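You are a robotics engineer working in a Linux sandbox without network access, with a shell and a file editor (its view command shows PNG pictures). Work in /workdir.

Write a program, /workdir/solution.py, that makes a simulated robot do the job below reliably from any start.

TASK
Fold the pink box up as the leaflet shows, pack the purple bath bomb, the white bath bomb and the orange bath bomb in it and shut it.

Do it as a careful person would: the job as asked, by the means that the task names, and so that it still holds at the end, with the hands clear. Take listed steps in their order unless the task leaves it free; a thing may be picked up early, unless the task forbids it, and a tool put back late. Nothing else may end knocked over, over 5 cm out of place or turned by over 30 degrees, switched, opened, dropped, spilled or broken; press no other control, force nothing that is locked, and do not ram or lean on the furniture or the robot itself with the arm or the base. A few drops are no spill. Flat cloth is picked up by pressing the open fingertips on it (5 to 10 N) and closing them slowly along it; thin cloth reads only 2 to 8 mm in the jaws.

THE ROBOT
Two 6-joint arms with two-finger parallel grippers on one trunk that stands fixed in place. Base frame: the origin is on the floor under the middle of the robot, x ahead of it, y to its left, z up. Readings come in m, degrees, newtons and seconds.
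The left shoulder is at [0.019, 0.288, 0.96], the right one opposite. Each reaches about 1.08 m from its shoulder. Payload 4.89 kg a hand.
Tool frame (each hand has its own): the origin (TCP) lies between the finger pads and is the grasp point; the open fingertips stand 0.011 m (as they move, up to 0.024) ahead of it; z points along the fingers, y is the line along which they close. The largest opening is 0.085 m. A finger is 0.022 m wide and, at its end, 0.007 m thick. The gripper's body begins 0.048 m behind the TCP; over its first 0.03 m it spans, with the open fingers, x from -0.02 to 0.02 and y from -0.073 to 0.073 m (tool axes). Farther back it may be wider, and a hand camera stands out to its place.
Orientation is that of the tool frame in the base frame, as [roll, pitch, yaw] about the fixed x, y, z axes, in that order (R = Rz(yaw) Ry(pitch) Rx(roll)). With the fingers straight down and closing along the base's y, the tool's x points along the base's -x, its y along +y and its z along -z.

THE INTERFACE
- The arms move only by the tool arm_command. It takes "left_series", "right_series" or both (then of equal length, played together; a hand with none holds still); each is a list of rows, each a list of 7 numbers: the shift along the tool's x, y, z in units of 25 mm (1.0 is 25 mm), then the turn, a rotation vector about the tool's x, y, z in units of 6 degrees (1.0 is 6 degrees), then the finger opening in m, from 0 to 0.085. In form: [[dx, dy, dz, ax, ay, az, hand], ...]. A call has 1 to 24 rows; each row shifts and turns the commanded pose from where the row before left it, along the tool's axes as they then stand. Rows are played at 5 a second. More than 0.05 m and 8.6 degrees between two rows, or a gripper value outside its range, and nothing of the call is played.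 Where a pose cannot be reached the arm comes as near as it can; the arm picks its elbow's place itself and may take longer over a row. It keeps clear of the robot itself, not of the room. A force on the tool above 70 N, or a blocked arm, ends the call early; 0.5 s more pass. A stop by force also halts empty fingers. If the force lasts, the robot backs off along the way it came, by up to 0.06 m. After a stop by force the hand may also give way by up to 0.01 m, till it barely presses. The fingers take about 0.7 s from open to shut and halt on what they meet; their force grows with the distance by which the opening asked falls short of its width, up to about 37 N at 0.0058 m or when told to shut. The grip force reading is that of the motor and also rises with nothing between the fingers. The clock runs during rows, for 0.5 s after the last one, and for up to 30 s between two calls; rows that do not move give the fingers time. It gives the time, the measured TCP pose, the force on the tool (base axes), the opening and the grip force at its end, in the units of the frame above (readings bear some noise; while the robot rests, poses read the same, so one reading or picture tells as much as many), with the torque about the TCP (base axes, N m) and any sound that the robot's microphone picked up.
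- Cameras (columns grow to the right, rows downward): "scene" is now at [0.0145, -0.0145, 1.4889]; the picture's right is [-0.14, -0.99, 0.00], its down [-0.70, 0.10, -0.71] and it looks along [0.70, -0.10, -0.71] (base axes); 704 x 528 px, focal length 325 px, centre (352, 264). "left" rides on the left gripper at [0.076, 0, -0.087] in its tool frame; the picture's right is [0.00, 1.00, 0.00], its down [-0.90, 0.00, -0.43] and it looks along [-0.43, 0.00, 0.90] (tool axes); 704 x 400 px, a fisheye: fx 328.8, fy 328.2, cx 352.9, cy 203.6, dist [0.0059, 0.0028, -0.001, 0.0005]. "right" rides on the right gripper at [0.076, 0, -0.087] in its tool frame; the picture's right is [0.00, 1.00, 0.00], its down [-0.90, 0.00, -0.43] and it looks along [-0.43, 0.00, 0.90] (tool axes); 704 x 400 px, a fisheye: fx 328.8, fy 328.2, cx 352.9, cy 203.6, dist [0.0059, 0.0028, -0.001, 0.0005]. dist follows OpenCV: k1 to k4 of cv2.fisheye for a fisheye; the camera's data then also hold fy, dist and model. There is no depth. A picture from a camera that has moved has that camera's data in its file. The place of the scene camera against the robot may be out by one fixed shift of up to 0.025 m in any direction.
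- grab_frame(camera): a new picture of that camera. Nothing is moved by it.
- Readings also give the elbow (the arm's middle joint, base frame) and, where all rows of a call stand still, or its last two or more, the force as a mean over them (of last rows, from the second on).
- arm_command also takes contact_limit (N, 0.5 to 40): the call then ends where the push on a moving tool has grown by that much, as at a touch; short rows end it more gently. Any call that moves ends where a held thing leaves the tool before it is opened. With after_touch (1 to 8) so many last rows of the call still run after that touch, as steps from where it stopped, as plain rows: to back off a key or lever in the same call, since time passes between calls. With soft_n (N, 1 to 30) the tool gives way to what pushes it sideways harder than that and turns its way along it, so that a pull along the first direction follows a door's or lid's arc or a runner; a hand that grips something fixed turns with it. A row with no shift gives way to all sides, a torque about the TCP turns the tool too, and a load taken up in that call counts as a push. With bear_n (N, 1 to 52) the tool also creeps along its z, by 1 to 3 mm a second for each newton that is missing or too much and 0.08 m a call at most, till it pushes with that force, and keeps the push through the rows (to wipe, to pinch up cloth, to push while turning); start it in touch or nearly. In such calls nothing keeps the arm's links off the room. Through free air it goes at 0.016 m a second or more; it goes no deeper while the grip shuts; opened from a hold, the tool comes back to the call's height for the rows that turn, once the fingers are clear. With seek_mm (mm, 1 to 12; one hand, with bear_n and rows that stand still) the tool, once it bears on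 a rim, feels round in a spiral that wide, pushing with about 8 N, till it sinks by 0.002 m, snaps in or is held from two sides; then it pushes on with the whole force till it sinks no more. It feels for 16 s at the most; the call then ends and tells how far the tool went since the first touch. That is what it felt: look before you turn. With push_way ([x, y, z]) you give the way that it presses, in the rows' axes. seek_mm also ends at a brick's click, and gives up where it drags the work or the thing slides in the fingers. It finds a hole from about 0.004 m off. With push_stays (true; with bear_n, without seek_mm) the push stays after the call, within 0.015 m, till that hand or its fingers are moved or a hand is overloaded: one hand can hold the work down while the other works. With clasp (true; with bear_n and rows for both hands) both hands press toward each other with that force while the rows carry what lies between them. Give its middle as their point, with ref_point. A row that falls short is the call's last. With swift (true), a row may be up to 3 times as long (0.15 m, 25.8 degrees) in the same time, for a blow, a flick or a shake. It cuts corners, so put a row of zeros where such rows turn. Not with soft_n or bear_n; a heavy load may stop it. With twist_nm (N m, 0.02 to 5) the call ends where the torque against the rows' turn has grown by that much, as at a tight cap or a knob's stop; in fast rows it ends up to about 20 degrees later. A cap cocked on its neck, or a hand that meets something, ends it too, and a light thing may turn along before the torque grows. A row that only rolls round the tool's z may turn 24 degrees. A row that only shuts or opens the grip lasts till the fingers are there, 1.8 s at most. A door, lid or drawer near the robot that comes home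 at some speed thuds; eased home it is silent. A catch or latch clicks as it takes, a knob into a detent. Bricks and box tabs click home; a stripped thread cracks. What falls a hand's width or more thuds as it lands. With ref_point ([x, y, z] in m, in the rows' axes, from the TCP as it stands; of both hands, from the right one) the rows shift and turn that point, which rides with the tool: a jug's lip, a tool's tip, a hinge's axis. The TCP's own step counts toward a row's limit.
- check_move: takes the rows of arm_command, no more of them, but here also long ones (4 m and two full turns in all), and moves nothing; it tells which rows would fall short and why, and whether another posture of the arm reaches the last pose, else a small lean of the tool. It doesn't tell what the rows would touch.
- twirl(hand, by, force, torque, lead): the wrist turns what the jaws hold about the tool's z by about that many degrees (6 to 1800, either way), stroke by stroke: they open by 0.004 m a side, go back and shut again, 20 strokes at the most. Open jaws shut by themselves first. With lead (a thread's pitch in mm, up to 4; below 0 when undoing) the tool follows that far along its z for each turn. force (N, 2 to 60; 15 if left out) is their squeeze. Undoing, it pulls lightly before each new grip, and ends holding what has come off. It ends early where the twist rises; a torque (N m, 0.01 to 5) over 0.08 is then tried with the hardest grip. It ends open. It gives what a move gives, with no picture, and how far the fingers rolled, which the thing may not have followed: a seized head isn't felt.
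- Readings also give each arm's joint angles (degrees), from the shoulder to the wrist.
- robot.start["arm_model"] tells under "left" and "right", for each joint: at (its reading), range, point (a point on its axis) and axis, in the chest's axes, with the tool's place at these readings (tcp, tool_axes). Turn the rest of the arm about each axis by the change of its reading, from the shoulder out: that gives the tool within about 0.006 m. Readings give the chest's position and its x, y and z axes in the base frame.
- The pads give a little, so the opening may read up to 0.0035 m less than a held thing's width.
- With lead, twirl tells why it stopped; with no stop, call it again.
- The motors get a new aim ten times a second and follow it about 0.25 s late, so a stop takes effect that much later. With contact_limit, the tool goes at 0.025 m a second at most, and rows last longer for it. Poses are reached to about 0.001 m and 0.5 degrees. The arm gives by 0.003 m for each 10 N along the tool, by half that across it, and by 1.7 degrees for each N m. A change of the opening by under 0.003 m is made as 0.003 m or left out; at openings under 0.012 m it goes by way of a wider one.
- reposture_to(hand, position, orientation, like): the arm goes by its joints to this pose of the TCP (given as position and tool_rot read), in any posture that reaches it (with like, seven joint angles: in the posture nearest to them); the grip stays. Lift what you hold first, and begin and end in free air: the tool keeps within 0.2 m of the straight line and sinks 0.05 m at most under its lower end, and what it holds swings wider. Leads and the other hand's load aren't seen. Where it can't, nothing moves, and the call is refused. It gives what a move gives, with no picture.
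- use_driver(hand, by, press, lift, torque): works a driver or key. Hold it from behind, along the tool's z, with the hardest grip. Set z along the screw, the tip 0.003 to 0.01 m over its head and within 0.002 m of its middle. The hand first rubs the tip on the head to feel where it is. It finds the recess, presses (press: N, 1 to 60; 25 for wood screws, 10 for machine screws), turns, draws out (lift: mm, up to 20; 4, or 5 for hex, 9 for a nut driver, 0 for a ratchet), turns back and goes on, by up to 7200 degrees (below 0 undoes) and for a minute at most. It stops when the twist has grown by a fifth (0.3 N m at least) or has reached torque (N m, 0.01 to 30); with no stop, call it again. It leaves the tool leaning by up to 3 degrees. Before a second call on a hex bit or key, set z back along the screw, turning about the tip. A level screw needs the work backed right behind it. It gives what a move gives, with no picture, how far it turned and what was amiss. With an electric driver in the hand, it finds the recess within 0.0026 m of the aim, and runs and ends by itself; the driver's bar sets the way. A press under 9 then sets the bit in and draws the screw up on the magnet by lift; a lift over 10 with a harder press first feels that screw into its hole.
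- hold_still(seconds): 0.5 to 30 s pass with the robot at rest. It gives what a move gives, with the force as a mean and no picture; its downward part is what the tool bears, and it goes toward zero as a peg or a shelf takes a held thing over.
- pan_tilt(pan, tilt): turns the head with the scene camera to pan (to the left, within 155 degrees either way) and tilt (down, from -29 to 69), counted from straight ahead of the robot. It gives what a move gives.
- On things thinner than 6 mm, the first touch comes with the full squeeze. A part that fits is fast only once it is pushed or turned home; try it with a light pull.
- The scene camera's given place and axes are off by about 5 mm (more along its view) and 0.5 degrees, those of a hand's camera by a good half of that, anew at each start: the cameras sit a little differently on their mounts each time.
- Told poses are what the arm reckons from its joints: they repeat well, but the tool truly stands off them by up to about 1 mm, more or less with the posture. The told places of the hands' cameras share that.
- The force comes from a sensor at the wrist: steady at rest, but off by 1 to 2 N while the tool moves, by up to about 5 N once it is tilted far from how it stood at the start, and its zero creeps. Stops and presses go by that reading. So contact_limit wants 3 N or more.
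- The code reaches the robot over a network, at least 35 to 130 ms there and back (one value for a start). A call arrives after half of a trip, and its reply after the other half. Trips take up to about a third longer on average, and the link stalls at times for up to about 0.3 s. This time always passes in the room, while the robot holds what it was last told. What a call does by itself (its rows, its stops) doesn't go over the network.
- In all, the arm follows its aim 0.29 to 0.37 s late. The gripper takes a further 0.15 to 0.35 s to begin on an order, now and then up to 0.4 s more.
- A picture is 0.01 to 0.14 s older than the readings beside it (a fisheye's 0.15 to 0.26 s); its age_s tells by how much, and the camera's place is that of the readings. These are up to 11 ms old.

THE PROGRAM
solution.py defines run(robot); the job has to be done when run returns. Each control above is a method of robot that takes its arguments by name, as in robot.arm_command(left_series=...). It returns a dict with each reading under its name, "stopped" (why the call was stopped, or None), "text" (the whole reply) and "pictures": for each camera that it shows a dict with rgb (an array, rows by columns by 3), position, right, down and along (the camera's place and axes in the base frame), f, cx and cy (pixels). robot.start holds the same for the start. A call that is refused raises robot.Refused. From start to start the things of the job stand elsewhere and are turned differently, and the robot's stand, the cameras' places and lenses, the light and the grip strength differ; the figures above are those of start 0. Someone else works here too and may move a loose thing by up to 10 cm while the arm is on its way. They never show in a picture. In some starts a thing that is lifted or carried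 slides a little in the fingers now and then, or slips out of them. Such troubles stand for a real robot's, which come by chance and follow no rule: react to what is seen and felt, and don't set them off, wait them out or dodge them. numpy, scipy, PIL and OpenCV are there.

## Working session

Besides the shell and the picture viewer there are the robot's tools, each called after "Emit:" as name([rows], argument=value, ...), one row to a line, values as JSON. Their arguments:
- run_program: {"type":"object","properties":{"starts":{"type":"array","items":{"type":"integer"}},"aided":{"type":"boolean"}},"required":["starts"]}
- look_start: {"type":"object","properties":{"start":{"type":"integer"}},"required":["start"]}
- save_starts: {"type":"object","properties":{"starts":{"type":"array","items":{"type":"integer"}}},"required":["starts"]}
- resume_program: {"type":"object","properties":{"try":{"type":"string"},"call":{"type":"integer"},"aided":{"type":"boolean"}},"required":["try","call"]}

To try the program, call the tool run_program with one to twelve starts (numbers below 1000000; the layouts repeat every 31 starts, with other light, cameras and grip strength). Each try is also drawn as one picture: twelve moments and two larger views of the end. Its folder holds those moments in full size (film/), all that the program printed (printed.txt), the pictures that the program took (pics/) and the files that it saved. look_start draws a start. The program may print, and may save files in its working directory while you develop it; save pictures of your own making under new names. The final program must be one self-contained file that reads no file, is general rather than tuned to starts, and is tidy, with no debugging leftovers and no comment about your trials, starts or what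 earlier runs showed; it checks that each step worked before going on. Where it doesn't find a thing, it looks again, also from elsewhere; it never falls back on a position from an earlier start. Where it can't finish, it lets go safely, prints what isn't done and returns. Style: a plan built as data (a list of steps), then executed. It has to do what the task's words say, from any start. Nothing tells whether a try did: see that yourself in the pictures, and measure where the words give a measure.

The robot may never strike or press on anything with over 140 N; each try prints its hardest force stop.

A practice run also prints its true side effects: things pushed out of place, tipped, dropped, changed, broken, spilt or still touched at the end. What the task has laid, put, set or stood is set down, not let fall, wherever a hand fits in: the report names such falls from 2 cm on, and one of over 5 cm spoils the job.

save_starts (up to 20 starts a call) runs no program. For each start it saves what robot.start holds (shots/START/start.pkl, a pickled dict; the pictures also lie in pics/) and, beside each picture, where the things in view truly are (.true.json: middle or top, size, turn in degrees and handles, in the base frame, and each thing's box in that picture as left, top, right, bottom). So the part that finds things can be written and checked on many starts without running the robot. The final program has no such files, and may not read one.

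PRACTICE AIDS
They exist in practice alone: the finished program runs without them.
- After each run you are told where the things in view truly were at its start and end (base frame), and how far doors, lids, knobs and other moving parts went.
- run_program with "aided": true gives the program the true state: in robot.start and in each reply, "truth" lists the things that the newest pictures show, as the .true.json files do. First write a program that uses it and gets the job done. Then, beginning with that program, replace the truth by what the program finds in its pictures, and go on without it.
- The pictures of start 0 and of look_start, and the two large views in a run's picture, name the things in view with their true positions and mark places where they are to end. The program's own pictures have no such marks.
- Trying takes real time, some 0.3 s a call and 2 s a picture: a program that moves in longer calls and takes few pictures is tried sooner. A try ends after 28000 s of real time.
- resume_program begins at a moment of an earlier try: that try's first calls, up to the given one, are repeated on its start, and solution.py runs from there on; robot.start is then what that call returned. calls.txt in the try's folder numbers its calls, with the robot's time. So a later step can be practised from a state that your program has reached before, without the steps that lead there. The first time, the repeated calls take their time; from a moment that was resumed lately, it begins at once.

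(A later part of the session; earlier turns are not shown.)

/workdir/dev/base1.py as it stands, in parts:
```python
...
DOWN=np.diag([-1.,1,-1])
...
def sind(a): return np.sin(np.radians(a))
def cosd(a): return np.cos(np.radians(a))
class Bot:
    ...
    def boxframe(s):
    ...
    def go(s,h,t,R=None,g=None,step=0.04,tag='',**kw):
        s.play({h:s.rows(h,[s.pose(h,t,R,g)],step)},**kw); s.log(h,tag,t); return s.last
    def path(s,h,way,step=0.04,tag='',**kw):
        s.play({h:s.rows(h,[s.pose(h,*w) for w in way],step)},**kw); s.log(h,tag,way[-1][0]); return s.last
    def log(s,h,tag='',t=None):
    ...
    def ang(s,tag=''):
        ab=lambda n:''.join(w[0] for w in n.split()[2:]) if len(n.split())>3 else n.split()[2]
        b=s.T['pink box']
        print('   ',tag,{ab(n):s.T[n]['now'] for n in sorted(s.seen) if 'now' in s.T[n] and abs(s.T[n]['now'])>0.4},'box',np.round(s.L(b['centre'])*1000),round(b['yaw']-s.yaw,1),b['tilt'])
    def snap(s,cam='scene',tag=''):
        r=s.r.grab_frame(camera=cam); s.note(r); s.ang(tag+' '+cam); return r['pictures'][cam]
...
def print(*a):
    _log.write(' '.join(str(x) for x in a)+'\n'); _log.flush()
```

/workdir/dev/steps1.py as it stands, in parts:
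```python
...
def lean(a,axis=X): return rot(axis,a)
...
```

```bash
cd /workdir; cat dev/steps1.py; sed -n '/^def run/,$p' solution.py; cat runs/014_start1/calls.txt | cut -c1-150 | tail -50
```

```text
T=0.0028
def lean(a,axis=X): return rot(axis,a)
def corners(R,g=0.0):
    return np.array([R@[sx*0.011,sy*(0.007+g/2),0] for sx in(-1,1) for sy in(-1,1)])
def low(R,g=0.0): return corners(R,g)[:,2].min()
def press(b,h,xy,R,g=0.0,force=45,z=T):
    p=np.array([xy[0],xy[1],z-low(R,g)])
    b.go(h,p+[0,0,0.09],R,g)
    b.path(h,[(p+[0,0,0.02],),(p+[0,0,0.004],)])
    f0=b.BR.T@np.array(b.last[h+'_contact_force'])
    q=p-[0,0,force*0.00042]
    b.go(h,q,step=0.004,tag='press')
    f=b.BR.T@np.array(b.last[h+'_contact_force'])-f0
    q=q+[f[0]*0.0003,f[1]*0.0003,(f[2]-force)*0.00045]
    b.go(h,q,step=0.004,tag='press')
def lift(b,h,dz=0.1):
    t=b.L(b.p[h]+b.R[h][:,2]*tip(b.g[h])); b.path(h,[(t+[0,0,0.02],),(t+[0,0,dz],)],step=0.03)
def flap(b,h,hinge,u,L,R,peak,first=45,shift=0.0,N=22,rho=None):
    hinge=np.array([*hinge,0.0]); u=np.array([*u,0.0]); C=corners(R)
    off=u*(-(C@u).min())+Z*(-C[:,2].min())
    off=off-np.cross(Z,u)*(C[C[:,2]<C[:,2].min()+1e-4].mean(0)@np.cross(Z,u))
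    pt=lambda a,z: hinge+u*a+Z*z+off
    b.go(h,pt(L+0.006,0.09),R,0.0)
    b.path(h,[(pt(L+0.006,0.02),),(pt(L+0.006,0.004),)])
    f0=b.BR.T@np.array(b.last[h+'_contact_force'])
    rad=b.p[h]-np.array([0.06,0.42 if h=='left' else -0.42,0]); rad[2]=0; rad=b.BR.T@rad/np.linalg.norm(rad)
    z0=-0.0012-0.00012*N*(u@rad)
    r=L-N*0.0004
    b.path(h,[(pt(L+0.005,min(z0,0)),),(pt(r,z0),)],step=0.003,tag='edge')
    for i in range(3):
        n=(b.BR.T@np.array(b.last[h+'_contact_force'])-f0)@u
        if n>N-2: break
        r-=min(0.006,(N-n)*0.00055)
        b.go(h,pt(r,z0),step=0.003,tag='edge')
    b.ang()
    c=L-(b.tipnow(h)-off-hinge)@u      # shift of the hinge
    r+=c
    b.path(h,[(pt(r*cosd(a)-c,z0+r*sind(a)),) for a in np.arange(5,first+1,5)],tag='arc'); b.ang()
    b.log('right' if h=='left' else 'left','holder')
    hinge=hinge-u*c*0.5
    if peak is None: return pt
    r=L+0.012
    b.path(h,[(pt(r*cosd(first),r*sind(first)),),(pt(r,r*sind(first)),),(pt(L+0.004,0.003),)],step=0.02); b.ang()
    rho=rho or L-0.013
    side=np.cross(Z,u); side=side*np.sign(side@[0.001,1,0])*shift
    def at(a):
        r=np.interp(a,[0,60],[L-0.006,rho]); k=np.interp(a,[60,100],[0,1])
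        return (pt(r*cosd(a)+k*T/2*sind(a),0.001+r*sind(a)-k*T/2*cosd(a))+k*side,)
    b.path(h,[at(a) for a in np.arange(0,peak+1,7.5)],tag='over'); b.ang()
    b.path(h,[at(a) for a in np.linspace(peak,90,6)[1:]]+[(pt(0.03,rho+0.004)+side,),(pt(0.04,0.09)+side,)],step=0.02); b.ang()
def ear(b,h,sx,sy,R,gap=0.017):
    def pt(xa,dy,z,g): return (np.array([sx*(xa+g/2),sy*(0.083+dy),z]),R,g)
    g=0.06; z=0.019; r=0.042
    cor=lambda a: pt(0.0815+0.0015*cosd(a)-r*sind(a)+0.011,r*cosd(a)+0.011+0.0015*sind(a),z,g)
    b.go(h,*pt(0.128,0.05,0.10,g))
    b.go(h,*pt(0.128,0.05,z,g))
    b.path(h,[cor(a) for a in range(-15,91,15)],step=0.008,tag='ear1'); b.ang()
    b.path(h,[pt(0.052,-0.005,z,g),pt(0.054,-0.02,z+0.003,g)],step=0.006,tag='ear2'); b.ang()
    z+=0.003
    b.path(h,[pt(0.054,-0.02,z,k) for k in (0.05,0.04)]+[pt(0.086-k,-0.02,z,k) for k in np.linspace(0.032,gap,4)]+[pt(0.086-gap,-0.02,z,gap)]*3,tag='ear3'); b.ang()
    b.path(h,[pt(0.054,-0.02,z,g)]*3+[pt(0.052,-0.0,z,g),pt(0.055,0.025,z+0.005,g),pt(0.06,0.035,0.10,g)],step=0.015,tag='out'); b.ang()
def front(b,h):
    pt=flap(b,h,(0,-0.0865),(0,-1),0.105,DOWN,None,N=12,first=45)
    b.snap('right')
def roll(b,h):
    def A(y,z,g,l):
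        R=lean(l)@DOWN; return (np.array([0,y,z])-R[:,1]*g/2,R,g)
    b.path(h,[A(-0.21,0.09,0.0,0),A(-0.21,0.02,0.0,0)]); b.ang()
    b.path(h,[A(-0.0865-0.007-r*cosd(a),r*sind(a),0.0,0) for a,r in zip(np.arange(5,61,5),np.linspace(0.099,0.09,12))],tag='up'); b.ang()
    b.path(h,[A(-0.0865-0.008-0.09*cosd(a),0.09*sind(a),g,l) for a,g,l in[(66,0.01,5),(72,0.02,10),(78,0.03,15),(84,0.04,20),(90,0.05,25)]],tag='up'); b.ang()
    b.snap('right')
    for k in [(-0.069,0.084,0.05,25),(-0.054,0.069,0.05,25),(-0.045,0.054,0.05,25),(-0.049,0.035,0.043,15),(-0.061,0.020,0.029,5),(-0.070,0.017,0.019,0),(-0.076,0.017,0.013,0),(-0.079,0.017,0.008,0)]:
        b.path(h,[A(*k)]*2,step=0.005,tag='roll'); b.ang(); print(b.last['right_gripper_force'])
    b.snap('left')
    b.path(h,[A(-0.068,0.017,0.03,0)]*4+[A(-0.068,0.1,0.03,0)]); b.ang()
def refresh(b,cam='scene'):
    b.snap(cam); b.boxframe()
def run(robot):
    b=Bot(robot); b.boxframe(); refresh(b)
    press(b,'right',(0,-0.0),lean(40)@DOWN)
    RL=lean(-15)@DOWN
    flap(b,'left',(-0.0815,0.01),(-1,0),0.0512,RL,150,shift=0.02); b.boxframe()
    flap(b,'left',(0.0815,0.01),(1,0),0.0512,RL,158,shift=0.02); refresh(b)
    RE=lean(-15)@rot(Z,-90)@DOWN
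    ear(b,'left',1,1,RE); b.boxframe()
    ear(b,'left',-1,1,RE)
    lift(b,'right'); b.go('right',[0,-0.12,0.12],lean(15)@rot(Z,90)@DOWN,0.06); b.snap('right'); b.boxframe()
    press(b,'left',(0,0.02),lean(-35)@DOWN); b.boxframe()
    RE=lean(15)@rot(Z,90)@DOWN
    ear(b,'right',1,-1,RE); b.boxframe()
    ear(b,'right',-1,-1,RE); b.snap('right'); b.boxframe()
    front(b,'right')
    roll(b,'right')
    lift(b,'left'); b.snap('left'); b.snap('right'); b.snap()
29 67.6 s arm_command
30 69.0 s arm_command
31 73.2 s arm_command
32 75.2 s arm_command
33 77.8 s arm_command
34 81.0 s arm_command
35 82.6 s arm_command
36 86.0 s arm_command
37 86.2 s grab_frame
38 90.3 s arm_command
39 91.7 s arm_command
40 93.7 s arm_command
41 95.0 s arm_command
42 97.5 s arm_command
43 98.9 s arm_command
44 103.1 s arm_command
45 105.1 s arm_command
46 107.8 s arm_command
47 111.0 s arm_command
48 113.3 s arm_command
49 114.7 s arm_command
50 119.0 s arm_command
51 121.0 s arm_command
52 123.6 s arm_command
53 126.8 s arm_command
54 126.9 s grab_frame
55 130.1 s arm_command
56 131.5 s arm_command
57 133.6 s arm_command
58 134.6 s arm_command
59 137.2 s arm_command
60 137.3 s grab_frame
61 138.9 s arm_command
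62 142.1 s arm_command
63 143.9 s arm_command
64 144.1 s grab_frame
65 146.3 s arm_command
66 148.3 s arm_command
67 150.1 s arm_command
68 151.7 s arm_command
69 153.1 s arm_command
70 154.3 s arm_command
71 155.6 s arm_command
72 157.0 s arm_command
73 157.1 s grab_frame
74 159.7 s arm_command
75 161.3 s arm_command
76 161.4 s grab_frame
77 161.6 s grab_frame
78 161.7 s grab_frame
```

```bash
cd /workdir; ls runs/014_start1 runs/014_start1/pics runs/014_start1/film; tail -62 runs/014_start1/log.txt | cut -c1-260
```

```text
runs/014_start1:
calls.txt
film
film.png
log.txt
pics
printed.txt
solution.py

runs/014_start1/film:
00_0s.png
01_7s.png
02_25s.png
03_38s.png
04_57s.png
05_68s.png
06_86s.png
07_98s.png
08_119s.png
09_134s.png
10_160s.png
11_162s.png

runs/014_start1/pics:
000_left.json
000_left.png
000_right.json
000_right.png
000_scene.json
000_scene.png
001_scene.json
001_scene.png
029_scene.json
029_scene.png
050_right.json
050_right.png
073_right.json
073_right.png
080_right.json
080_right.png
085_right.json
085_right.png
095_left.json
095_left.png
099_left.json
099_left.png
100_right.json
100_right.png
101_scene.json
101_scene.png
108s ear3 r tip[ 77.2 -63.2  24.4] err[-0.3 -0.2  2.4] F[-2.1  0.3  7.9] g16.0 
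     {'lbe': 84.0, 'lfe': -0.8, 'ls': 69.6, 'rbe': 86.3, 'rfe': 158.5, 'rs': 87.8} box [-0. -0.  1.] -0.2 0
111s out r tip[  89.8 -118.4   99.1] err[-0.2 -0.4 -0.9] F[ 0.2 -0.5 -0.3] g60.4 
     {'lbe': 84.0, 'lfe': -0.7, 'ls': 69.6, 'rbe': 86.3, 'rfe': 84.1, 'rs': 71.1} box [-0. -0.  1.] -0.2 0
113s  r tip[-158.9 -133.9   99.1] err[-0.9 -0.9 -0.9] F[ 0.1 -0.7  0.4] g60.0 
115s  r tip[-158.5 -133.7   18.6] err[-0.5 -0.7 -0.4] F[0.3 0.2 0.2] g60.0 
119s ear1 r tip[-81.  -96.6  18.2] err[-0.5 -1.1 -0.8] F[-0.6 -0.6  0.4] g60.0 
     {'lbe': 84.0, 'lfe': 87.9, 'ls': 80.0, 'rbe': 86.3, 'rfe': 84.1, 'rs': 71.1} box [-0. -0.  1.] -0.0 0
121s ear2 r tip[-85.  -64.5  21.5] err[-1.  -1.5 -0.5] F[ 0.4 -1.5  0.3] g60.4 
     {'lbe': 84.0, 'lfe': 133.4, 'ls': 70.4, 'rbe': 86.3, 'rfe': 84.1, 'rs': 71.1} box [-0. -0.  1.] -0.0 0
124s ear3 r tip[-78.3 -64.   21.4] err[-0.8 -1.  -0.6] F[ 0.1  0.3 -0.1] g16.8 
     {'lbe': 84.0, 'lfe': 158.3, 'ls': 85.0, 'rbe': 86.3, 'rfe': 84.1, 'rs': 71.1} box [-0. -0.  1.] -0.0 0
127s out r tip[ -90.8 -119.2   99. ] err[-0.8 -1.2 -1. ] F[-0.2 -0.7 -0.7] g60.0 
     {'lbe': 84.0, 'lfe': 84.1, 'ls': 69.9, 'rbe': 86.3, 'rfe': 84.1, 'rs': 71.1} box [-0. -0.  1.] -0.0 0
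     right {'lbe': 84.0, 'lfe': 84.1, 'ls': 69.9, 'rbe': 86.3, 'rfe': 84.1, 'rs': 71.1} box [-0. -0.  1.] -0.0 0
130s  r tip[  -0.8 -205.5   89.9] err[-0.8 -1.  -0.1] F[ 0.4  0.1 -0.2] g0.0 
132s  r tip[  -0.6 -205.3    3.4] err[-0.6 -0.8 -0.6] F[-0.4 -0.5  0.2] g0.0 
134s edge r tip[   0.  -198.9    0.7] err[ 0.  -5.2  1.5] F[ 0.5 -8.8  5.1] g0.0 
135s edge r tip[  -0.1 -198.3    0.7] err[-0.1 -6.7  1.5] F[ -0.5 -13.3   5.2] g0.0  dR0.8
     {'lbe': 84.0, 'lfe': 84.1, 'ls': 69.9, 'rbe': 86.3, 'rfe': 84.1, 'rs': 71.1} box [ 1. -0.  1.] -0.0 0
137s arc r tip[  -1.1 -163.2   68.5] err[-1.1 -0.3 -0.3] F[-0.2 -0.9  0. ] g0.0 
     {'iw': -1.6, 'lbe': 84.0, 'lfe': 84.1, 'ls': 69.9, 'rbe': 86.3, 'rfe': 84.1, 'rs': 71.1, 'wt': 4.0} box [ 1. -0.  1.] -0.0 0
137s holder l tip[-0.1 22.3  3.6] F[-2.6 -2.1 44. ] g0.0 
     right {'iw': -1.6, 'lbe': 84.0, 'lfe': 84.1, 'ls': 69.9, 'rbe': 86.3, 'rfe': 84.1, 'rs': 71.1, 'wt': 4.0} box [ 1. -0.  1.] -0.0 0
139s  r tip[  -0.9 -210.8   19.4] err[-0.9 -0.8 -0.6] F[-1.  -0.2  0.3] g0.0 
     {'iw': -1.6, 'lbe': 84.0, 'lfe': 84.1, 'ls': 69.9, 'rbe': 86.3, 'rfe': 84.0, 'rs': 71.1, 'wt': 4.0} box [ 1. -0.  1.] -0.0 0
142s up r tip[  -1.1 -139.3   77.1] err[-1.1 -0.8 -0.9] F[-0.3 -0.6  0.4] g0.0 
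     {'iw': -1.6, 'lbe': 84.0, 'lfe': 84.1, 'ls': 69.9, 'rbe': 86.3, 'rfe': 84.0, 'rs': 71.1, 'wt': 4.0} box [ 1. -0.  1.] -0.0 0
144s up r tip[  -0.5 -117.3   79.5] err[-0.5 -0.2  0.1] F[-0.  -0.7  0.5] g49.6 
     {'iw': -1.6, 'lbe': 83.9, 'lfe': 84.1, 'ls': 69.9, 'rbe': 86.3, 'rfe': 84.0, 'rs': 71.1, 'wt': 4.0} box [ 1. -0.  1.] -0.0 0
     right {'iw': -1.6, 'lbe': 83.9, 'lfe': 84.1, 'ls': 69.9, 'rbe': 86.3, 'rfe': 84.0, 'rs': 71.1, 'wt': 4.0} box [ 1. -0.  1.] -0.0 0
146s roll r tip[ -0.9 -92.7  71.9] err[-0.9 -1.  -1.5] F[-0.5  0.   0.4] g49.6 
     {'iw': -1.6, 'lbe': 83.9, 'lfe': 84.1, 'ls': 69.9, 'rbe': 86.3, 'rfe': 84.0, 'rs': 71.1, 'wt': 4.0} box [ 1. -0.  1.] -0.0 0
0.0
148s roll r tip[ -1.3 -77.3  57.3] err[-1.3 -0.6 -1.1] F[ 0.3 -0.6  0.6] g49.6 
     {'iw': -1.6, 'lbe': 83.9, 'lfe': 84.1, 'ls': 69.9, 'rbe': 86.3, 'rfe': 84.0, 'rs': 71.1, 'wt': 4.0} box [ 1. -0.  1.] -0.0 0
0.0
150s roll r tip[ -0.5 -68.1  43.1] err[-0.5 -0.4 -0.3] F[-0.  -0.3  0.9] g49.6 
     {'iw': -1.6, 'lbe': 83.9, 'lfe': 84.1, 'ls': 69.9, 'rbe': 86.3, 'rfe': 84.0, 'rs': 71.1, 'wt': 4.0} box [ 1. -0.  1.] -0.0 0
0.2
152s roll r tip[ -0.6 -69.9  29.6] err[-0.6 -0.2  0.2] F[ 0.1 -1.   0.1] g43.6 
     {'iw': -1.6, 'lbe': 83.9, 'lfe': 84.1, 'ls': 69.9, 'rbe': 86.3, 'rfe': 84.0, 'rs': 71.1, 'wt': 4.0} box [ 1. -0.  1.] -0.0 0
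0.1
153s roll r tip[ -0.3 -76.1  18.7] err[-0.3 -0.7  0. ] F[-0.8 -0.4  0.2] g28.4 
     {'iw': -1.5, 'lbe': 83.9, 'lfe': 84.1, 'ls': 69.9, 'rbe': 86.3, 'rfe': 84.0, 'rs': 71.1, 'wt': 4.0} box [ 1. -0.  1.] -0.0 0
0.0
154s roll r tip[ -0.4 -80.5  16.5] err[-0.4 -1.  -0.5] F[ 0.3 -0.   0.3] g18.4 
     {'iw': -1.5, 'lbe': 83.9, 'lfe': 84.1, 'ls': 69.9, 'rbe': 86.3, 'rfe': 84.0, 'rs': 71.1, 'wt': 4.0} box [ 1. -0.  1.] -0.0 0
0.1
156s roll r tip[ -0.5 -82.8  16.1] err[-0.5 -0.3 -0.9] F[-0.8 -0.3  0. ] g12.4 
     {'iw': -1.5, 'lbe': 83.9, 'lfe': 84.1, 'ls': 69.9, 'rbe': 86.3, 'rfe': 84.0, 'rs': 71.1, 'wt': 4.0} box [ 1. -0.  1.] -0.0 0
0.1
157s roll r tip[ -0.7 -83.8  16.5] err[-0.7 -0.8 -0.5] F[-0.3  0.1  0.1] g7.2 
     {'iw': -1.5, 'lbe': 83.9, 'lfe': 84.1, 'ls': 69.9, 'rbe': 86.3, 'rfe': 84.0, 'rs': 71.1, 'wt': 4.0} box [ 1. -0.  1.] -0.0 0
0.0
     left {'iw': -1.5, 'lbe': 83.9, 'lfe': 84.1, 'ls': 69.9, 'rbe': 86.3, 'rfe': 84.0, 'rs': 71.1, 'wt': 4.0} box [ 1. -0.  1.] -0.0 0
160s  r tip[ -0.7 -83.5  99.4] err[-0.7 -0.5 -0.6] F[-0.6 -0.3  0.1] g30.4 
     {'iw': -1.5, 'lbe': 83.9, 'lfe': 84.1, 'ls': 69.9, 'rbe': 86.3, 'rfe': 84.0, 'rs': 71.1, 'wt': 4.0} box [ 1. -0.  1.] -0.0 0
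161s  l tip[-4.2 22.6 81.4] err[-0.9  2.  -0.5] F[-0.7 -2.7  0.9] g0.0 
     left {'iw': -1.5, 'lbe': 83.9, 'lfe': 84.1, 'ls': 69.9, 'rbe': 86.2, 'rfe': 84.0, 'rs': 71.1, 'wt': 4.1} box [-1.  1.  1.] -0.0 0
     right {'iw': -1.5, 'lbe': 83.9, 'lfe': 84.1, 'ls': 69.9, 'rbe': 86.2, 'rfe': 84.0, 'rs': 71.1, 'wt': 4.1} box [-1.  1.  1.] -0.0 0
     scene {'iw': -1.5, 'lbe': 83.9, 'lfe': 84.1, 'ls': 69.9, 'rbe': 86.2, 'rfe': 84.0, 'rs': 71.1, 'wt': 4.1} box [-1.  1.  1.] -0.0 0
```

View /workdir/start0/pics/000_scene.png

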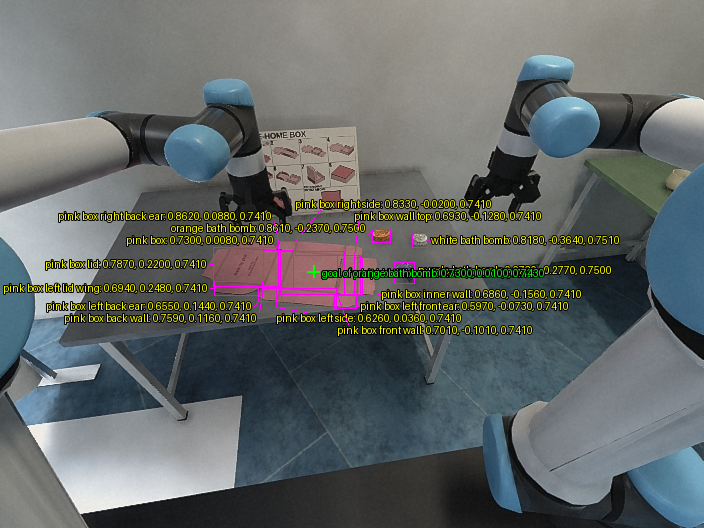

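```bash
cd /workdir; ls v; ls runs; ls runs/001_start0/pics | head -40; cat dev/mont.py; cat dev/cam.py
```

```text
all0.png
all1.png
blank.png
leaf.png
leaf2.png
m.png
rect.png
003_start0
004_start1
005_start1
006_start1
007_start1
008_start1
009_start1
010_start1
011_start1
012_start1
013_start1
014_start1
import sys,glob,os,numpy as np
from PIL import Image,ImageDraw
# usage: mont.py run [first] [count] [cols] [scale]
run=sorted(glob.glob('runs/'+sys.argv[1]+'*'))[-1] if sys.argv[1]!='-' else sorted(glob.glob('runs/*'))[-1]
fs=[f for f in sorted(glob.glob(run+'/pics/*.png'),key=lambda f:(int(os.path.basename(f).split('_')[0]),f)) if not os.path.basename(f).startswith('000')]
a=int(sys.argv[2]) if len(sys.argv)>2 else 0; n=int(sys.argv[3]) if len(sys.argv)>3 else 6; cols=int(sys.argv[4]) if len(sys.argv)>4 else 2; sc=float(sys.argv[5]) if len(sys.argv)>5 else 1
print(run,len(fs))
fs=fs[a:][:n]; W,Hh=int(704*sc),int(400*sc)
M=Image.new('RGB',(W*cols,Hh*((len(fs)+cols-1)//cols)))
for i,f in enumerate(fs):
    im=Image.open(f).convert('RGB')
    im=im.crop((176,164,528,364)) if 'scene' in f else im.rotate(180)
    im=im.resize((W,Hh),Image.LANCZOS); ImageDraw.Draw(im).text((4,4),os.path.basename(f),fill=(255,255,0))
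    M.paste(im,(W*(i%cols),Hh*(i//cols)))
M.save('v/m.png')
import numpy as np, cv2, json, pickle
from PIL import Image
def project(c,P):
    d=np.asarray(P,float)-np.asarray(c['position'])
    x,y,z=d@np.asarray(c['right']),d@np.asarray(c['down']),d@np.asarray(c['along'])
    if c.get('model')=='fisheye':
        r=np.hypot(x,y)+1e-12; t=np.arctan2(r,z); k=c['dist']
        td=t*(1+k[0]*t**2+k[1]*t**4+k[2]*t**6+k[3]*t**8)
        return np.stack([c['cx']+c['f']*td*x/r,c['cy']+c['fy']*td*y/r],-1)
    z=np.maximum(z,1e-6)
    return np.stack([c['cx']+c['f']*x/z,c['cy']+c['f']*y/z],-1)
def load(p):
    c=json.load(open(p+'.json')); c['rgb']=np.array(Image.open(p+'.png').convert('RGB')); return c
def boxR(yaw):
    y=np.radians(yaw); return np.array([[np.cos(y),-np.sin(y),0],[np.sin(y),np.cos(y),0],[0,0,1]])
def rectify(c,ctr,yaw,z,xr,yr,res):
    xs=np.arange(xr[1],xr[0],-res); ys=np.arange(yr[1],yr[0],-res)
    X,Y=np.meshgrid(xs,ys,indexing='ij')
    P=np.stack([X,Y,0*X],-1)@boxR(yaw).T+[ctr[0],ctr[1],z]
    uv=project(c,P).astype(np.float32)
    return cv2.remap(c['rgb'],uv[...,0]-0.5,uv[...,1]-0.5,cv2.INTER_CUBIC)ls: cannot access 'runs/001_start0/pics': No such file or directory
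```

View /workdir/runs/014_start1/film/09_134s.png

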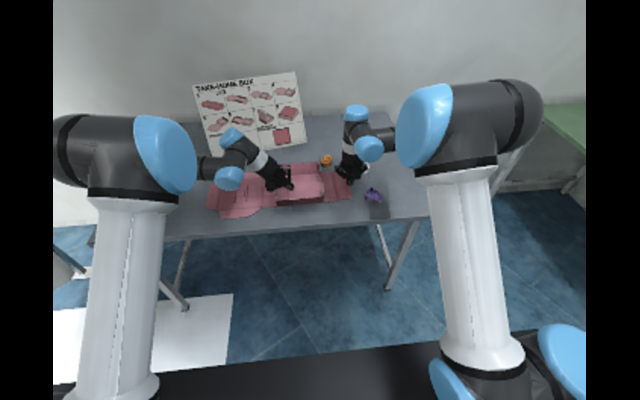

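View /workdir/v/leaf2.png

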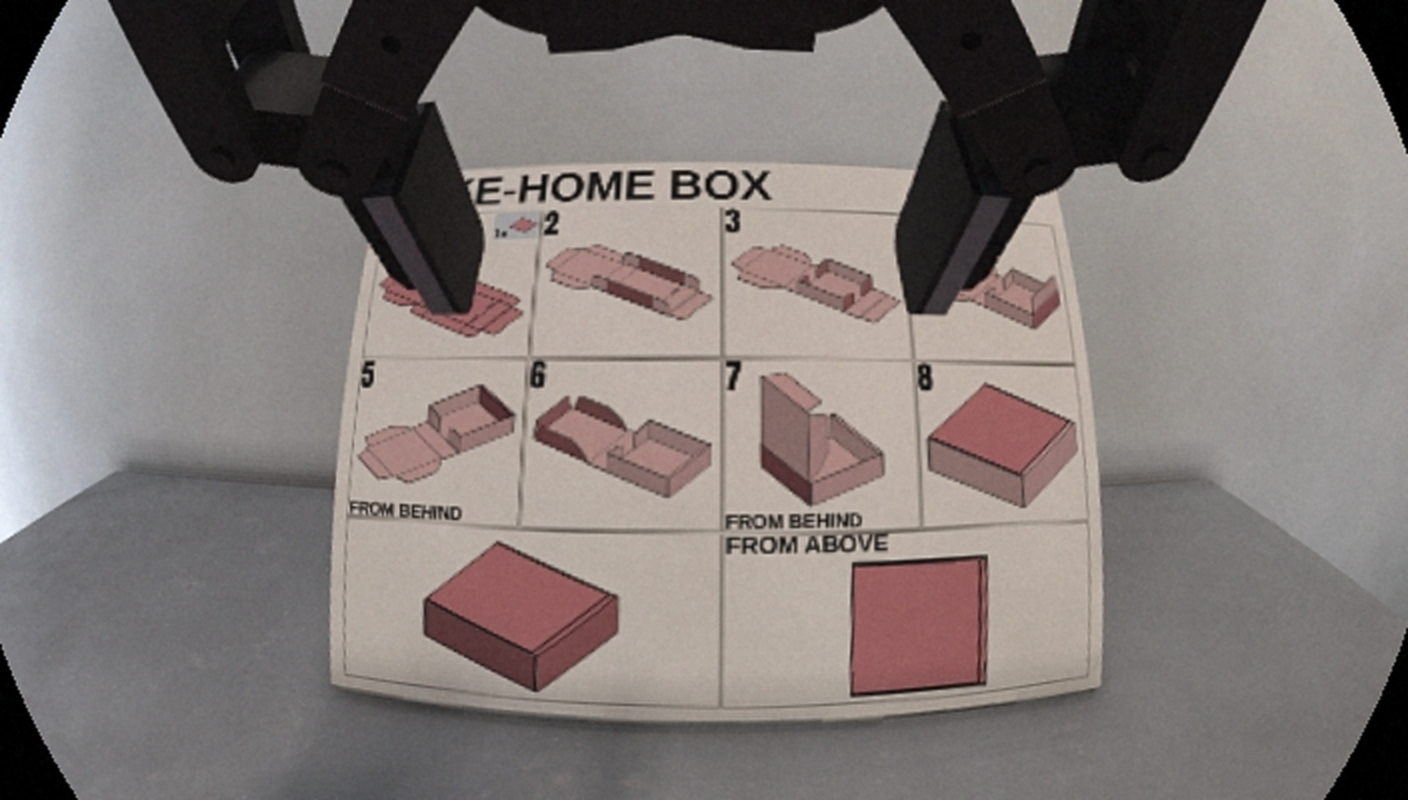

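```bash
cd /workdir; python3 dev/mont.py 014 2 4 2 1
```

```text
runs/014_start1 10
```

View /workdir/v/m.png

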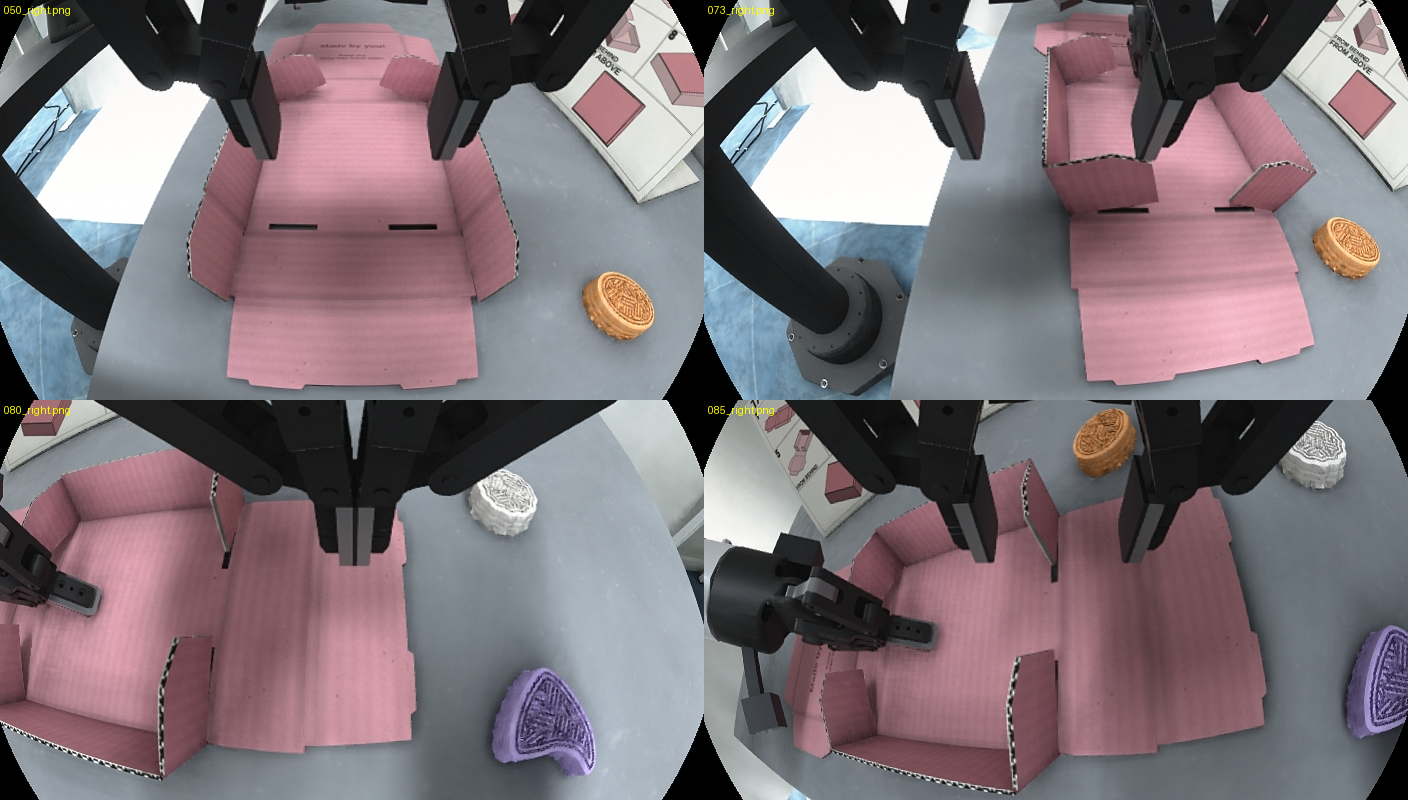

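```bash
cd /workdir; cat > dev/steps2.py <<'E'
def A(y,z,g,l,x=0.0):
    """pad-side tip corner of the -y finger (B) at (y,z)"""
    R=lean(l)@DOWN; return (np.array([x,y,z])+R[:,1]*g/2,R,g)
def inner1(b,h):
    pt=lambda a,z: np.array([0,-0.1374-a-0.007,z])
    L=0.054
    b.go(h,pt(L+0.006,0.09),DOWN,0.0)
    b.path(h,[(pt(L+0.006,0.02),),(pt(L+0.006,0.004),)])
    b.path(h,[(pt(L+0.005,-0.0012),),(pt(L-0.005,-0.0012),)],step=0.003,tag='edge'); b.ang()
    for a in (5,10,20,30,40,50,60):
        r=np.interp(a,[0,15,60],[L-0.005,L-0.009,L-0.011])
        b.path(h,[(pt(r*cosd(a),-0.0012+r*sind(a)),)],step=0.004,tag=f'arc{a}'); b.ang()
    b.path(h,[(pt(0.07,0.045),)],step=0.01); b.ang()
E
cat dev/base1.py dev/steps1.py dev/steps2.py > solution.py; cat >> solution.py <<'E'
def run(robot):
    b=Bot(robot); b.snap('right'); b.boxframe()
    inner1(b,'right'); b.snap('right')
E
```

```text
(no output)
```

Emit:
resume_program(try="014_start1", call=54, aided=true)

```text
start 1: the program crashed; ended at 127 s after 1 calls; force stops 0; side effects: kueh box is still touched; picture: runs/015_start1/film.png
truly, at the start (base frame, m): pink box middle [0.752, -0.011, 0.741], turned 1.0 degrees; purple bath bomb middle [0.678, -0.289, 0.75], turned 148.0 degrees; pink box inside top [0.752, -0.009, 0.743], turned 1.0 degrees; white bath bomb middle [0.838, -0.285, 0.751], turned -41.0 degrees; orange bath bomb middle [0.955, -0.172, 0.75], turned 141.0 degrees; pink box left back ear middle [0.643, 0.099, 0.741], turned to 0.0 degrees (shut 90.0, open 0.0); pink box left side middle [0.645, -0.013, 0.741], turned to -0.0 degrees (shut 90.0, open 0.0); pink box left lid wing middle [0.652, 0.21, 0.741], turned to 0.0 degrees (shut 90.0, open 0.0); pink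 box back wall middle [0.75, 0.101, 0.741], turned to -0.0 degrees (shut 90.0, open 0.0); pink box lid middle [0.749, 0.208, 0.741], turned to 0.0 degrees (shut 90.0, open 0.0); pink box left front ear middle [0.647, -0.125, 0.741], turned to -0.0 degrees (shut 90.0, open 0.0); pink box inner wall middle [0.755, -0.181, 0.741], turned to -0.0 degrees (shut 90.0, open 0.0); pink box lid flap middle [0.747, 0.311, 0.741], turned to 0.0 degrees (shut 90.0, open 0.0); pink box wall top middle [0.754, -0.152, 0.741], turned to -0.0 degrees (shut 90.0, open 0.0); pink box front wall middle [0.754, -0.123, 0.741], turned to -0.0 degrees (shut 90.0, open 0.0); pink box right back ear middle [0.857, 0.102, 0.741], turned to 0.0 degrees (shut 90.0, open 0.0)
truly, at the end (base frame, m): pink box middle [0.751, -0.012, 0.741], turned 1.0 degrees; purple bath bomb middle [0.678, -0.289, 0.75], turned 148.0 degrees; pink box inside top [0.751, -0.01, 0.743], turned 1.0 degrees; white bath bomb middle [0.838, -0.285, 0.751], turned -41.0 degrees; orange bath bomb middle [0.896, -0.137, 0.75], turned 150.0 degrees; pink box back wall middle [0.749, 0.1, 0.741], turned to 0.3 degrees (shut 90.0, open 0.0); pink box right back ear middle [0.813, 0.074, 0.775], turned to 86.3 degrees (shut 90.0, open 0.0); pink box left back ear middle [0.686, 0.073, 0.775], turned to 84.0 degrees (shut 90.0, open 0.0); pink box left front ear middle [0.69, -0.099, 0.775], turned to 84.1 degrees (shut 90.0, open 0.0); pink box left side middle [0.661, -0.013, 0.766], turned to 69.9 degrees (shut 90.0, open 0.0); pink box right side middle [0.841, -0.01, 0.766], turned to 71.1 degrees (shut 90.0, open 0.0); pink box right front ear middle [0.815, -0.097, 0.775], turned to 84.1 degrees (shut 90.0, open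 0.0); pink box front wall middle [0.754, -0.124, 0.742], turned to 0.0 degrees (shut 90.0, open 0.0); pink box wall top middle [0.754, -0.153, 0.742], turned to -0.0 degrees (shut 90.0, open 0.0); pink box inner wall middle [0.755, -0.181, 0.742], turned to -0.0 degrees (shut 90.0, open 0.0); pink box lid middle [0.747, 0.207, 0.742], turned to -0.2 degrees (shut 90.0, open 0.0)
truly, parts that move: pink box left back ear turns from 90 (shut) to 0 (open) degrees: 0 at the start, -10.3 to 157.7 on the way, 84 at the end; pink box left side turns from 90 (shut) to 0 (open) degrees: -0 at the start, -0 to 140.4 on the way, 69.9 at the end; pink box left lid wing turns from 90 (shut) to 0 (open) degrees: 0 at the start, 0 to 0 on the way, 0 at the end; pink box back wall turns from 90 (shut) to 0 (open) degrees: -0 at the start, -0 to 0.3 on the way, 0.3 at the end; pink box lid turns from 90 (shut) to 0 (open) degrees: 0 at the start, -0.2 to 0 on the way, -0.2 at the end; pink box left front ear turns from 90 (shut) to 0 (open) degrees: -0 at the start, -10.3 to 158.3 on the way, 84.1 at the end; pink box inner wall turns from 90 (shut) to 0 (open) degrees: -0 at the start, -0 to -0 on the way, -0 at the end; pink box lid flap turns from 90 (shut) to 0 (open) degrees: 0 at the start, 0 to 0 on the way, 0 at the end
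Traceback (most recent call last):
  File "solution.py", line 188, in run
    b=Bot(robot); b.snap('right'); b.boxframe()
                  ~~~~~~^^^^^^^^^
  File "solution.py", line 93, in snap
    r=s.r.grab_frame(camera=cam); s.note(r); s.ang(tag+' '+cam); return r['pictures'][cam]
                                             ~~~~~^^^^^^^^^^^^^
  File "solution.py", line 91, in ang
    print('   ',tag,{ab(n):s.T[n]['now'] for n in sorted(s.seen) if 'now' in s.T[n] and abs(s.T[n]['now'])>0.4},'box',np.round(s.L(b['centre'])*1000),round(b['yaw']-s.yaw,1),b['tilt'])
                                                                                                                               ~~~^^^^^^^^^^^^^
  File "solution.py", line 44, in L
    def L(s,p): return s.BR.T@(np.asarray(p,float)-s.Bc)
                       ^^^^
AttributeError: 'Bot' object has no attribute 'BR'. Did you mean: 'R'?
```

```bash
cd /workdir; cat $(ls -d runs/* | tail -1)/log.txt | sed "s/'//g" | cut -c1-200
```

```text
(no output)
```

```bash
cd /workdir; cat > mk <<'E'
#!/bin/bash
# usage: ./mk files... < run
cat "$@" > solution.py; cat >> solution.py
E
chmod +x mk; cat > lg <<'E'
#!/bin/bash
cat $(ls -d runs/* | tail -1)/log.txt | sed "s/'//g; s/\[ */[/g; s/  */ /g; s/: /:/g" | cut -c1-${1:-200}
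E
chmod +x lg
./mk dev/base1.py dev/steps1.py dev/steps2.py <<'E'
def run(robot):
    b=Bot(robot); b.boxframe()
    inner1(b,'right'); b.snap('right')
E
```

```text
(no output)
```

Emit:
resume_program(try="014_start1", call=54, aided=true)

```text
start 1: the program ran to its end; ended at 144 s after 12 calls; force stops 0; side effects: kueh box is still touched; picture: runs/016_start1/film.png
truly, at the start (base frame, m): pink box middle [0.752, -0.011, 0.741], turned 1.0 degrees; purple bath bomb middle [0.678, -0.289, 0.75], turned 148.0 degrees; pink box inside top [0.752, -0.009, 0.743], turned 1.0 degrees; white bath bomb middle [0.838, -0.285, 0.751], turned -41.0 degrees; orange bath bomb middle [0.955, -0.172, 0.75], turned 141.0 degrees; pink box left back ear middle [0.643, 0.099, 0.741], turned to 0.0 degrees (shut 90.0, open 0.0); pink box left side middle [0.645, -0.013, 0.741], turned to -0.0 degrees (shut 90.0, open 0.0); pink box left lid wing middle [0.652, 0.21, 0.741], turned to 0.0 degrees (shut 90.0, open 0.0); pink box back wall middle [0.75, 0.101, 0.741], turned to -0.0 degrees (shut 90.0, open 0.0); pink box lid middle [0.749, 0.208, 0.741], turned to 0.0 degrees (shut 90.0, open 0.0); pink box left front ear middle [0.647, -0.125, 0.741], turned to -0.0 degrees (shut 90.0, open 0.0); pink box inner wall middle [0.755, -0.181, 0.741], turned to -0.0 degrees (shut 90.0, open 0.0); pink box lid flap middle [0.747, 0.311, 0.741], turned to 0.0 degrees (shut 90.0, open 0.0); pink box wall top middle [0.754, -0.152, 0.741], turned to -0.0 degrees (shut 90.0, open 0.0); pink box front wall middle [0.754, -0.123, 0.741], turned to -0.0 degrees (shut 90.0, open 0.0); pink box right back ear middle [0.857, 0.102, 0.741], turned to 0.0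 degrees (shut 90.0, open 0.0)
truly, at the end (base frame, m): pink box middle [0.752, -0.01, 0.741], turned 1.0 degrees; purple bath bomb middle [0.678, -0.289, 0.75], turned 148.0 degrees; pink box inside top [0.752, -0.008, 0.743], turned 1.0 degrees; white bath bomb middle [0.838, -0.285, 0.751], turned -41.0 degrees; orange bath bomb middle [0.896, -0.137, 0.75], turned 150.0 degrees; pink box inner wall middle [0.755, -0.177, 0.753], turned to 25.0 degrees (shut 90.0, open 0.0); pink box back wall middle [0.75, 0.102, 0.741], turned to 0.3 degrees (shut 90.0, open 0.0); pink box right back ear middle [0.813, 0.076, 0.775], turned to 86.3 degrees (shut 90.0, open 0.0); pink box left back ear middle [0.687, 0.075, 0.775], turned to 83.9 degrees (shut 90.0, open 0.0); pink box left side middle [0.661, -0.012, 0.766], turned to 69.9 degrees (shut 90.0, open 0.0); pink box right side middle [0.842, -0.008, 0.766], turned to 71.1 degrees (shut 90.0, open 0.0); pink box wall top middle [0.755, -0.151, 0.742], turned to 0.6 degrees (shut 90.0, open 0.0); pink box front wall middle [0.754, -0.122, 0.741], turned to -0.0 degrees (shut 90.0, open 0.0); pink box left front ear middle [0.691, -0.097, 0.775], turned to 84.1 degrees (shut 90.0, open 0.0); pink box right front ear middle [0.816, -0.095, 0.775], turned to 84.0 degrees (shut 90.0, open 0.0); pink box lid middle [0.747, 0.209, 0.742], turned to -0.2 degrees (shut 90.0, open 0.0)
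truly, parts that move: pink box left back ear turns from 90 (shut) to 0 (open) degrees: 0 at the start, 0 to 84 on the way, 83.9 at the end; pink box left side turns from 90 (shut) to 0 (open) degrees: -0 at the start, -0 to 69.9 on the way, 69.9 at the end; pink box left lid wing turns from 90 (shut) to 0 (open) degrees: 0 at the start, 0 to 0 on the way, 0 at the end; pink box back wall turns from 90 (shut) to 0 (open) degrees: -0 at the start, -0 to 0.3 on the way, 0.3 at the end; pink box lid turns from 90 (shut) to 0 (open) degrees: 0 at the start, -0.2 to 0 on the way, -0.2 at the end; pink box left front ear turns from 90 (shut) to 0 (open) degrees: -0 at the start, -0 to 84.1 on the way, 84.1 at the end; pink box inner wall turns from 90 (shut) to 0 (open) degrees: -0 at the start, -0 to 56.5 on the way, 25 at the end; pink box lid flap turns from 90 (shut) to 0 (open) degrees: 0 at the start, 0 to 0 on the way, 0 at the end
```

```bash
cd /workdir; ./lg
```

```text
130s r tip[0.8 -204.1 90.2] err[0.8 0.3 0.2] F[-0.1 -0.3 -0.3] g0.0 
132s r tip[0.2 -204.1 4.2] err[0.2 0.3 0.2] F[-0.5 -0.3 0.2] g0.0 
134s edge r tip[1.3 -198.3 0.6] err[1.3 -4.9 1.8] F[-1.3 -13.1 5.2] g0.0 dR0.8
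 {lbe:84.0, lfe:84.1, ls:69.9, rbe:86.3, rfe:84.1, rs:71.1} box [1. -0. 1.] -0.0 0
135s arc5 r tip[1.4 -197.4 2.8] err[1.4 -5.6 -0.2] F[0.4 -14.9 0.9] g0.0 dR1.0
 {iw:1.0, lbe:84.0, lfe:84.1, ls:69.9, rbe:86.3, rfe:84.1, rs:71.1, wt:1.0} box [1. -0. 1.] -0.0 0
136s arc10 r tip[1.4 -196.7 7. ] err[1.4 -6.7 0.1] F[-0.3 -16.6 1.2] g0.0 dR1.1
 {iw:3.6, lbe:84.0, lfe:84.1, ls:69.9, rbe:86.3, rfe:84.1, rs:71.1, wt:3.4} box [1. 1. 1.] -0.0 0
137s arc20 r tip[1.7 -193.8 15.7] err[1.7 -7.4 1.6] F[-1.1 -19.3 3.5] g0.0 dR1.2
 {iw:9.0, lbe:84.0, lfe:84.1, ls:69.9, rbe:86.3, rfe:84.1, rs:71.1, wt:8.2} box [1. 1. 1.] -0.0 0
139s arc30 r tip[1.7 -190. 23.7] err[1.7 -7.2 2.7] F[0.5 -19.8 6.3] g0.0 dR1.2
 {iw:14.3, lbe:84.0, lfe:84.1, ls:69.9, rbe:86.3, rfe:84.1, rs:71.1, wt:12.8} box [1. 2. 1.] -0.0 0
140s arc40 r tip[1.6 -185.1 31.5] err[1.6 -7.1 4.5] F[-1.3 -19.8 11. ] g0.0 dR1.2
 {iw:24.4, lbe:84.0, lfe:84.1, ls:69.9, rbe:86.3, rfe:84.1, rs:71.1, wt:13.5} box [1. 2. 1.] -0.0 0
141s arc50 r tip[1.8 -178.5 38.1] err[1.8 -6.1 6. ] F[-2.5 -15.4 12.6] g0.0 dR1.0
 {iw:40.1, lbe:84.0, lfe:84.1, ls:69.9, rbe:86.3, rfe:84.1, rs:71.1, wt:9.4} box [1. 2. 1.] -0.0 0
142s arc60 r tip[1.6 -170.3 43.5] err[1.6 -4.4 7.4] F[-1.8 -11.8 15.7] g0.0 dR0.8
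 {iw:56.5, lbe:84.0, lfe:84.1, ls:69.9, rbe:86.3, rfe:84.0, rs:71.1, wt:5.6} box [1. 2. 1.] -0.0 0
144s r tip[0.6 -214. 44.5] err[0.6 0.4 -0.5] F[-0.4 -0.4 0.2] g0.0 
 {iw:25.0, lbe:83.9, lfe:84.1, ls:69.9, rbe:86.3, rfe:84.0, rs:71.1, wt:0.6} box [1. 2. 1.] -0.0 0
 right {iw:25.0, lbe:83.9, lfe:84.1, ls:69.9, rbe:86.3, rfe:84.0, rs:71.1, wt:0.6} box [1. 2. 1.] -0.0 0
```

```bash
cd /workdir; cat >> dev/steps2.py <<'E'
def roll(b,h):
    def A(y,z,g,l):
        R=lean(l)@DOWN; return (np.array([0,y,z])-R[:,1]*g/2,R,g)
    def O(y,z,g,l): return A(y-0.007*cosd(l),z-0.007*sind(l),g,l)
    b.path(h,[O(-0.205,0.045,0.0,25),O(-0.195,0.009,0.0,25),O(-0.175,0.010,0.0,25)]); b.ang()
    for a,r,g in [(15,.086,0),(30,.083,0),(45,.08,0),(60,.08,0),(75,.08,0.02),(90,.08,0.04),(100,0.08,0.05)]:
        b.path(h,[O(-0.0865-r*cosd(a),r*sind(a),g,25)],step=0.008,tag=f'up{a}'); b.ang()
    b.snap('right')
    for k in [(-0.064,0.072,0.05,25),(-0.054,0.064,0.05,25),(-0.048,0.054,0.047,25),(-0.049,0.035,0.043,15),(-0.061,0.020,0.029,5),(-0.070,0.017,0.019,0),(-0.076,0.017,0.013,0),(-0.079,0.017,0.008,0)]:
        b.path(h,[A(*k)]*2,step=0.005,tag='roll'); b.ang(); print(b.last['right_gripper_force'])
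    b.snap('right')
    b.path(h,[A(-0.068,0.017,0.03,0)]*4+[A(-0.068,0.1,0.03,0)]); b.ang()
E
./mk dev/base1.py dev/steps1.py dev/steps2.py <<'E'
def run(robot):
    b=Bot(robot); b.boxframe()
    roll(b,'right'); b.snap('right')
E
tail -3 runs/016_start1/calls.txt
```

```text
64 142.2 s arm_command
65 144.1 s arm_command
66 144.2 s grab_frame
```

Emit:
resume_program(try="016_start1", call=66, aided=true)

```text
start 1: the program ran to its end; ended at 183 s after 20 calls; force stops 0; side effects: kueh box is still touched; picture: runs/017_start1/film.png
truly, at the start (base frame, m): pink box middle [0.752, -0.011, 0.741], turned 1.0 degrees; purple bath bomb middle [0.678, -0.289, 0.75], turned 148.0 degrees; pink box inside top [0.752, -0.009, 0.743], turned 1.0 degrees; white bath bomb middle [0.838, -0.285, 0.751], turned -41.0 degrees; orange bath bomb middle [0.955, -0.172, 0.75], turned 141.0 degrees; pink box left back ear middle [0.643, 0.099, 0.741], turned to 0.0 degrees (shut 90.0, open 0.0); pink box left side middle [0.645, -0.013, 0.741], turned to -0.0 degrees (shut 90.0, open 0.0); pink box left lid wing middle [0.652, 0.21, 0.741], turned to 0.0 degrees (shut 90.0, open 0.0); pink box back wall middle [0.75, 0.101, 0.741], turned to -0.0 degrees (shut 90.0, open 0.0); pink box lid middle [0.749, 0.208, 0.741], turned to 0.0 degrees (shut 90.0, open 0.0); pink box left front ear middle [0.647, -0.125, 0.741], turned to -0.0 degrees (shut 90.0, open 0.0); pink box inner wall middle [0.755, -0.181, 0.741], turned to -0.0 degrees (shut 90.0, open 0.0); pink box lid flap middle [0.747, 0.311, 0.741], turned to 0.0 degrees (shut 90.0, open 0.0); pink box wall top middle [0.754, -0.152, 0.741], turned to -0.0 degrees (shut 90.0, open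 0.0); pink box front wall middle [0.754, -0.123, 0.741], turned to -0.0 degrees (shut 90.0, open 0.0); pink box right back ear middle [0.857, 0.102, 0.741], turned to 0.0 degrees (shut 90.0, open 0.0)
truly, at the end (base frame, m): pink box middle [0.752, -0.01, 0.741], turned 1.0 degrees; purple bath bomb middle [0.678, -0.289, 0.75], turned 148.0 degrees; pink box inside top [0.752, -0.008, 0.743], turned 1.0 degrees; white bath bomb middle [0.838, -0.285, 0.751], turned -41.0 degrees; orange bath bomb middle [0.896, -0.137, 0.75], turned 150.0 degrees; pink box inner wall middle [0.755, -0.127, 0.813], turned to 43.9 degrees (shut 90.0, open 0.0); pink box back wall middle [0.75, 0.102, 0.741], turned to 0.3 degrees (shut 90.0, open 0.0); pink box right back ear middle [0.812, 0.077, 0.774], turned to 86.3 degrees (shut 90.0, open 0.0); pink box left back ear middle [0.688, 0.075, 0.774], turned to 83.9 degrees (shut 90.0, open 0.0); pink box wall top middle [0.755, -0.129, 0.785], turned to 1.5 degrees (shut 90.0, open 0.0); pink box left side middle [0.663, -0.012, 0.766], turned to 71.7 degrees (shut 90.0, open 0.0); pink box right side middle [0.841, -0.008, 0.766], turned to 72.4 degrees (shut 90.0, open 0.0); pink box front wall middle [0.755, -0.112, 0.762], turned to 53.6 degrees (shut 90.0, open 0.0); pink box left front ear middle [0.693, -0.097, 0.775], turned to 84.2 degrees (shut 90.0, open 0.0); pink box right front ear middle [0.816, -0.095, 0.775], turned to 84.1 degrees (shut 90.0, open 0.0); pink box lid middle [0.747, 0.209, 0.742], turned to -0.3 degrees (shut 90.0, open 0.0)
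truly, parts that move: pink box left back ear turns from 90 (shut) to 0 (open) degrees: 0 at the start, 0 to 84 on the way, 83.9 at the end; pink box left side turns from 90 (shut) to 0 (open) degrees: -0 at the start, -0 to 72.8 on the way, 71.7 at the end; pink box left lid wing turns from 90 (shut) to 0 (open) degrees: 0 at the start, 0 to 0 on the way, 0 at the end; pink box back wall turns from 90 (shut) to 0 (open) degrees: -0 at the start, -0 to 0.3 on the way, 0.3 at the end; pink box lid turns from 90 (shut) to 0 (open) degrees: 0 at the start, -0.3 to 0 on the way, -0.3 at the end; pink box left front ear turns from 90 (shut) to 0 (open) degrees: -0 at the start, -0 to 114.5 on the way, 84.2 at the end; pink box inner wall turns from 90 (shut) to 0 (open) degrees: -0 at the start, -0 to 75.1 on the way, 43.9 at the end; pink box lid flap turns from 90 (shut) to 0 (open) degrees: 0 at the start, 0 to 0 on the way, 0 at the end
```

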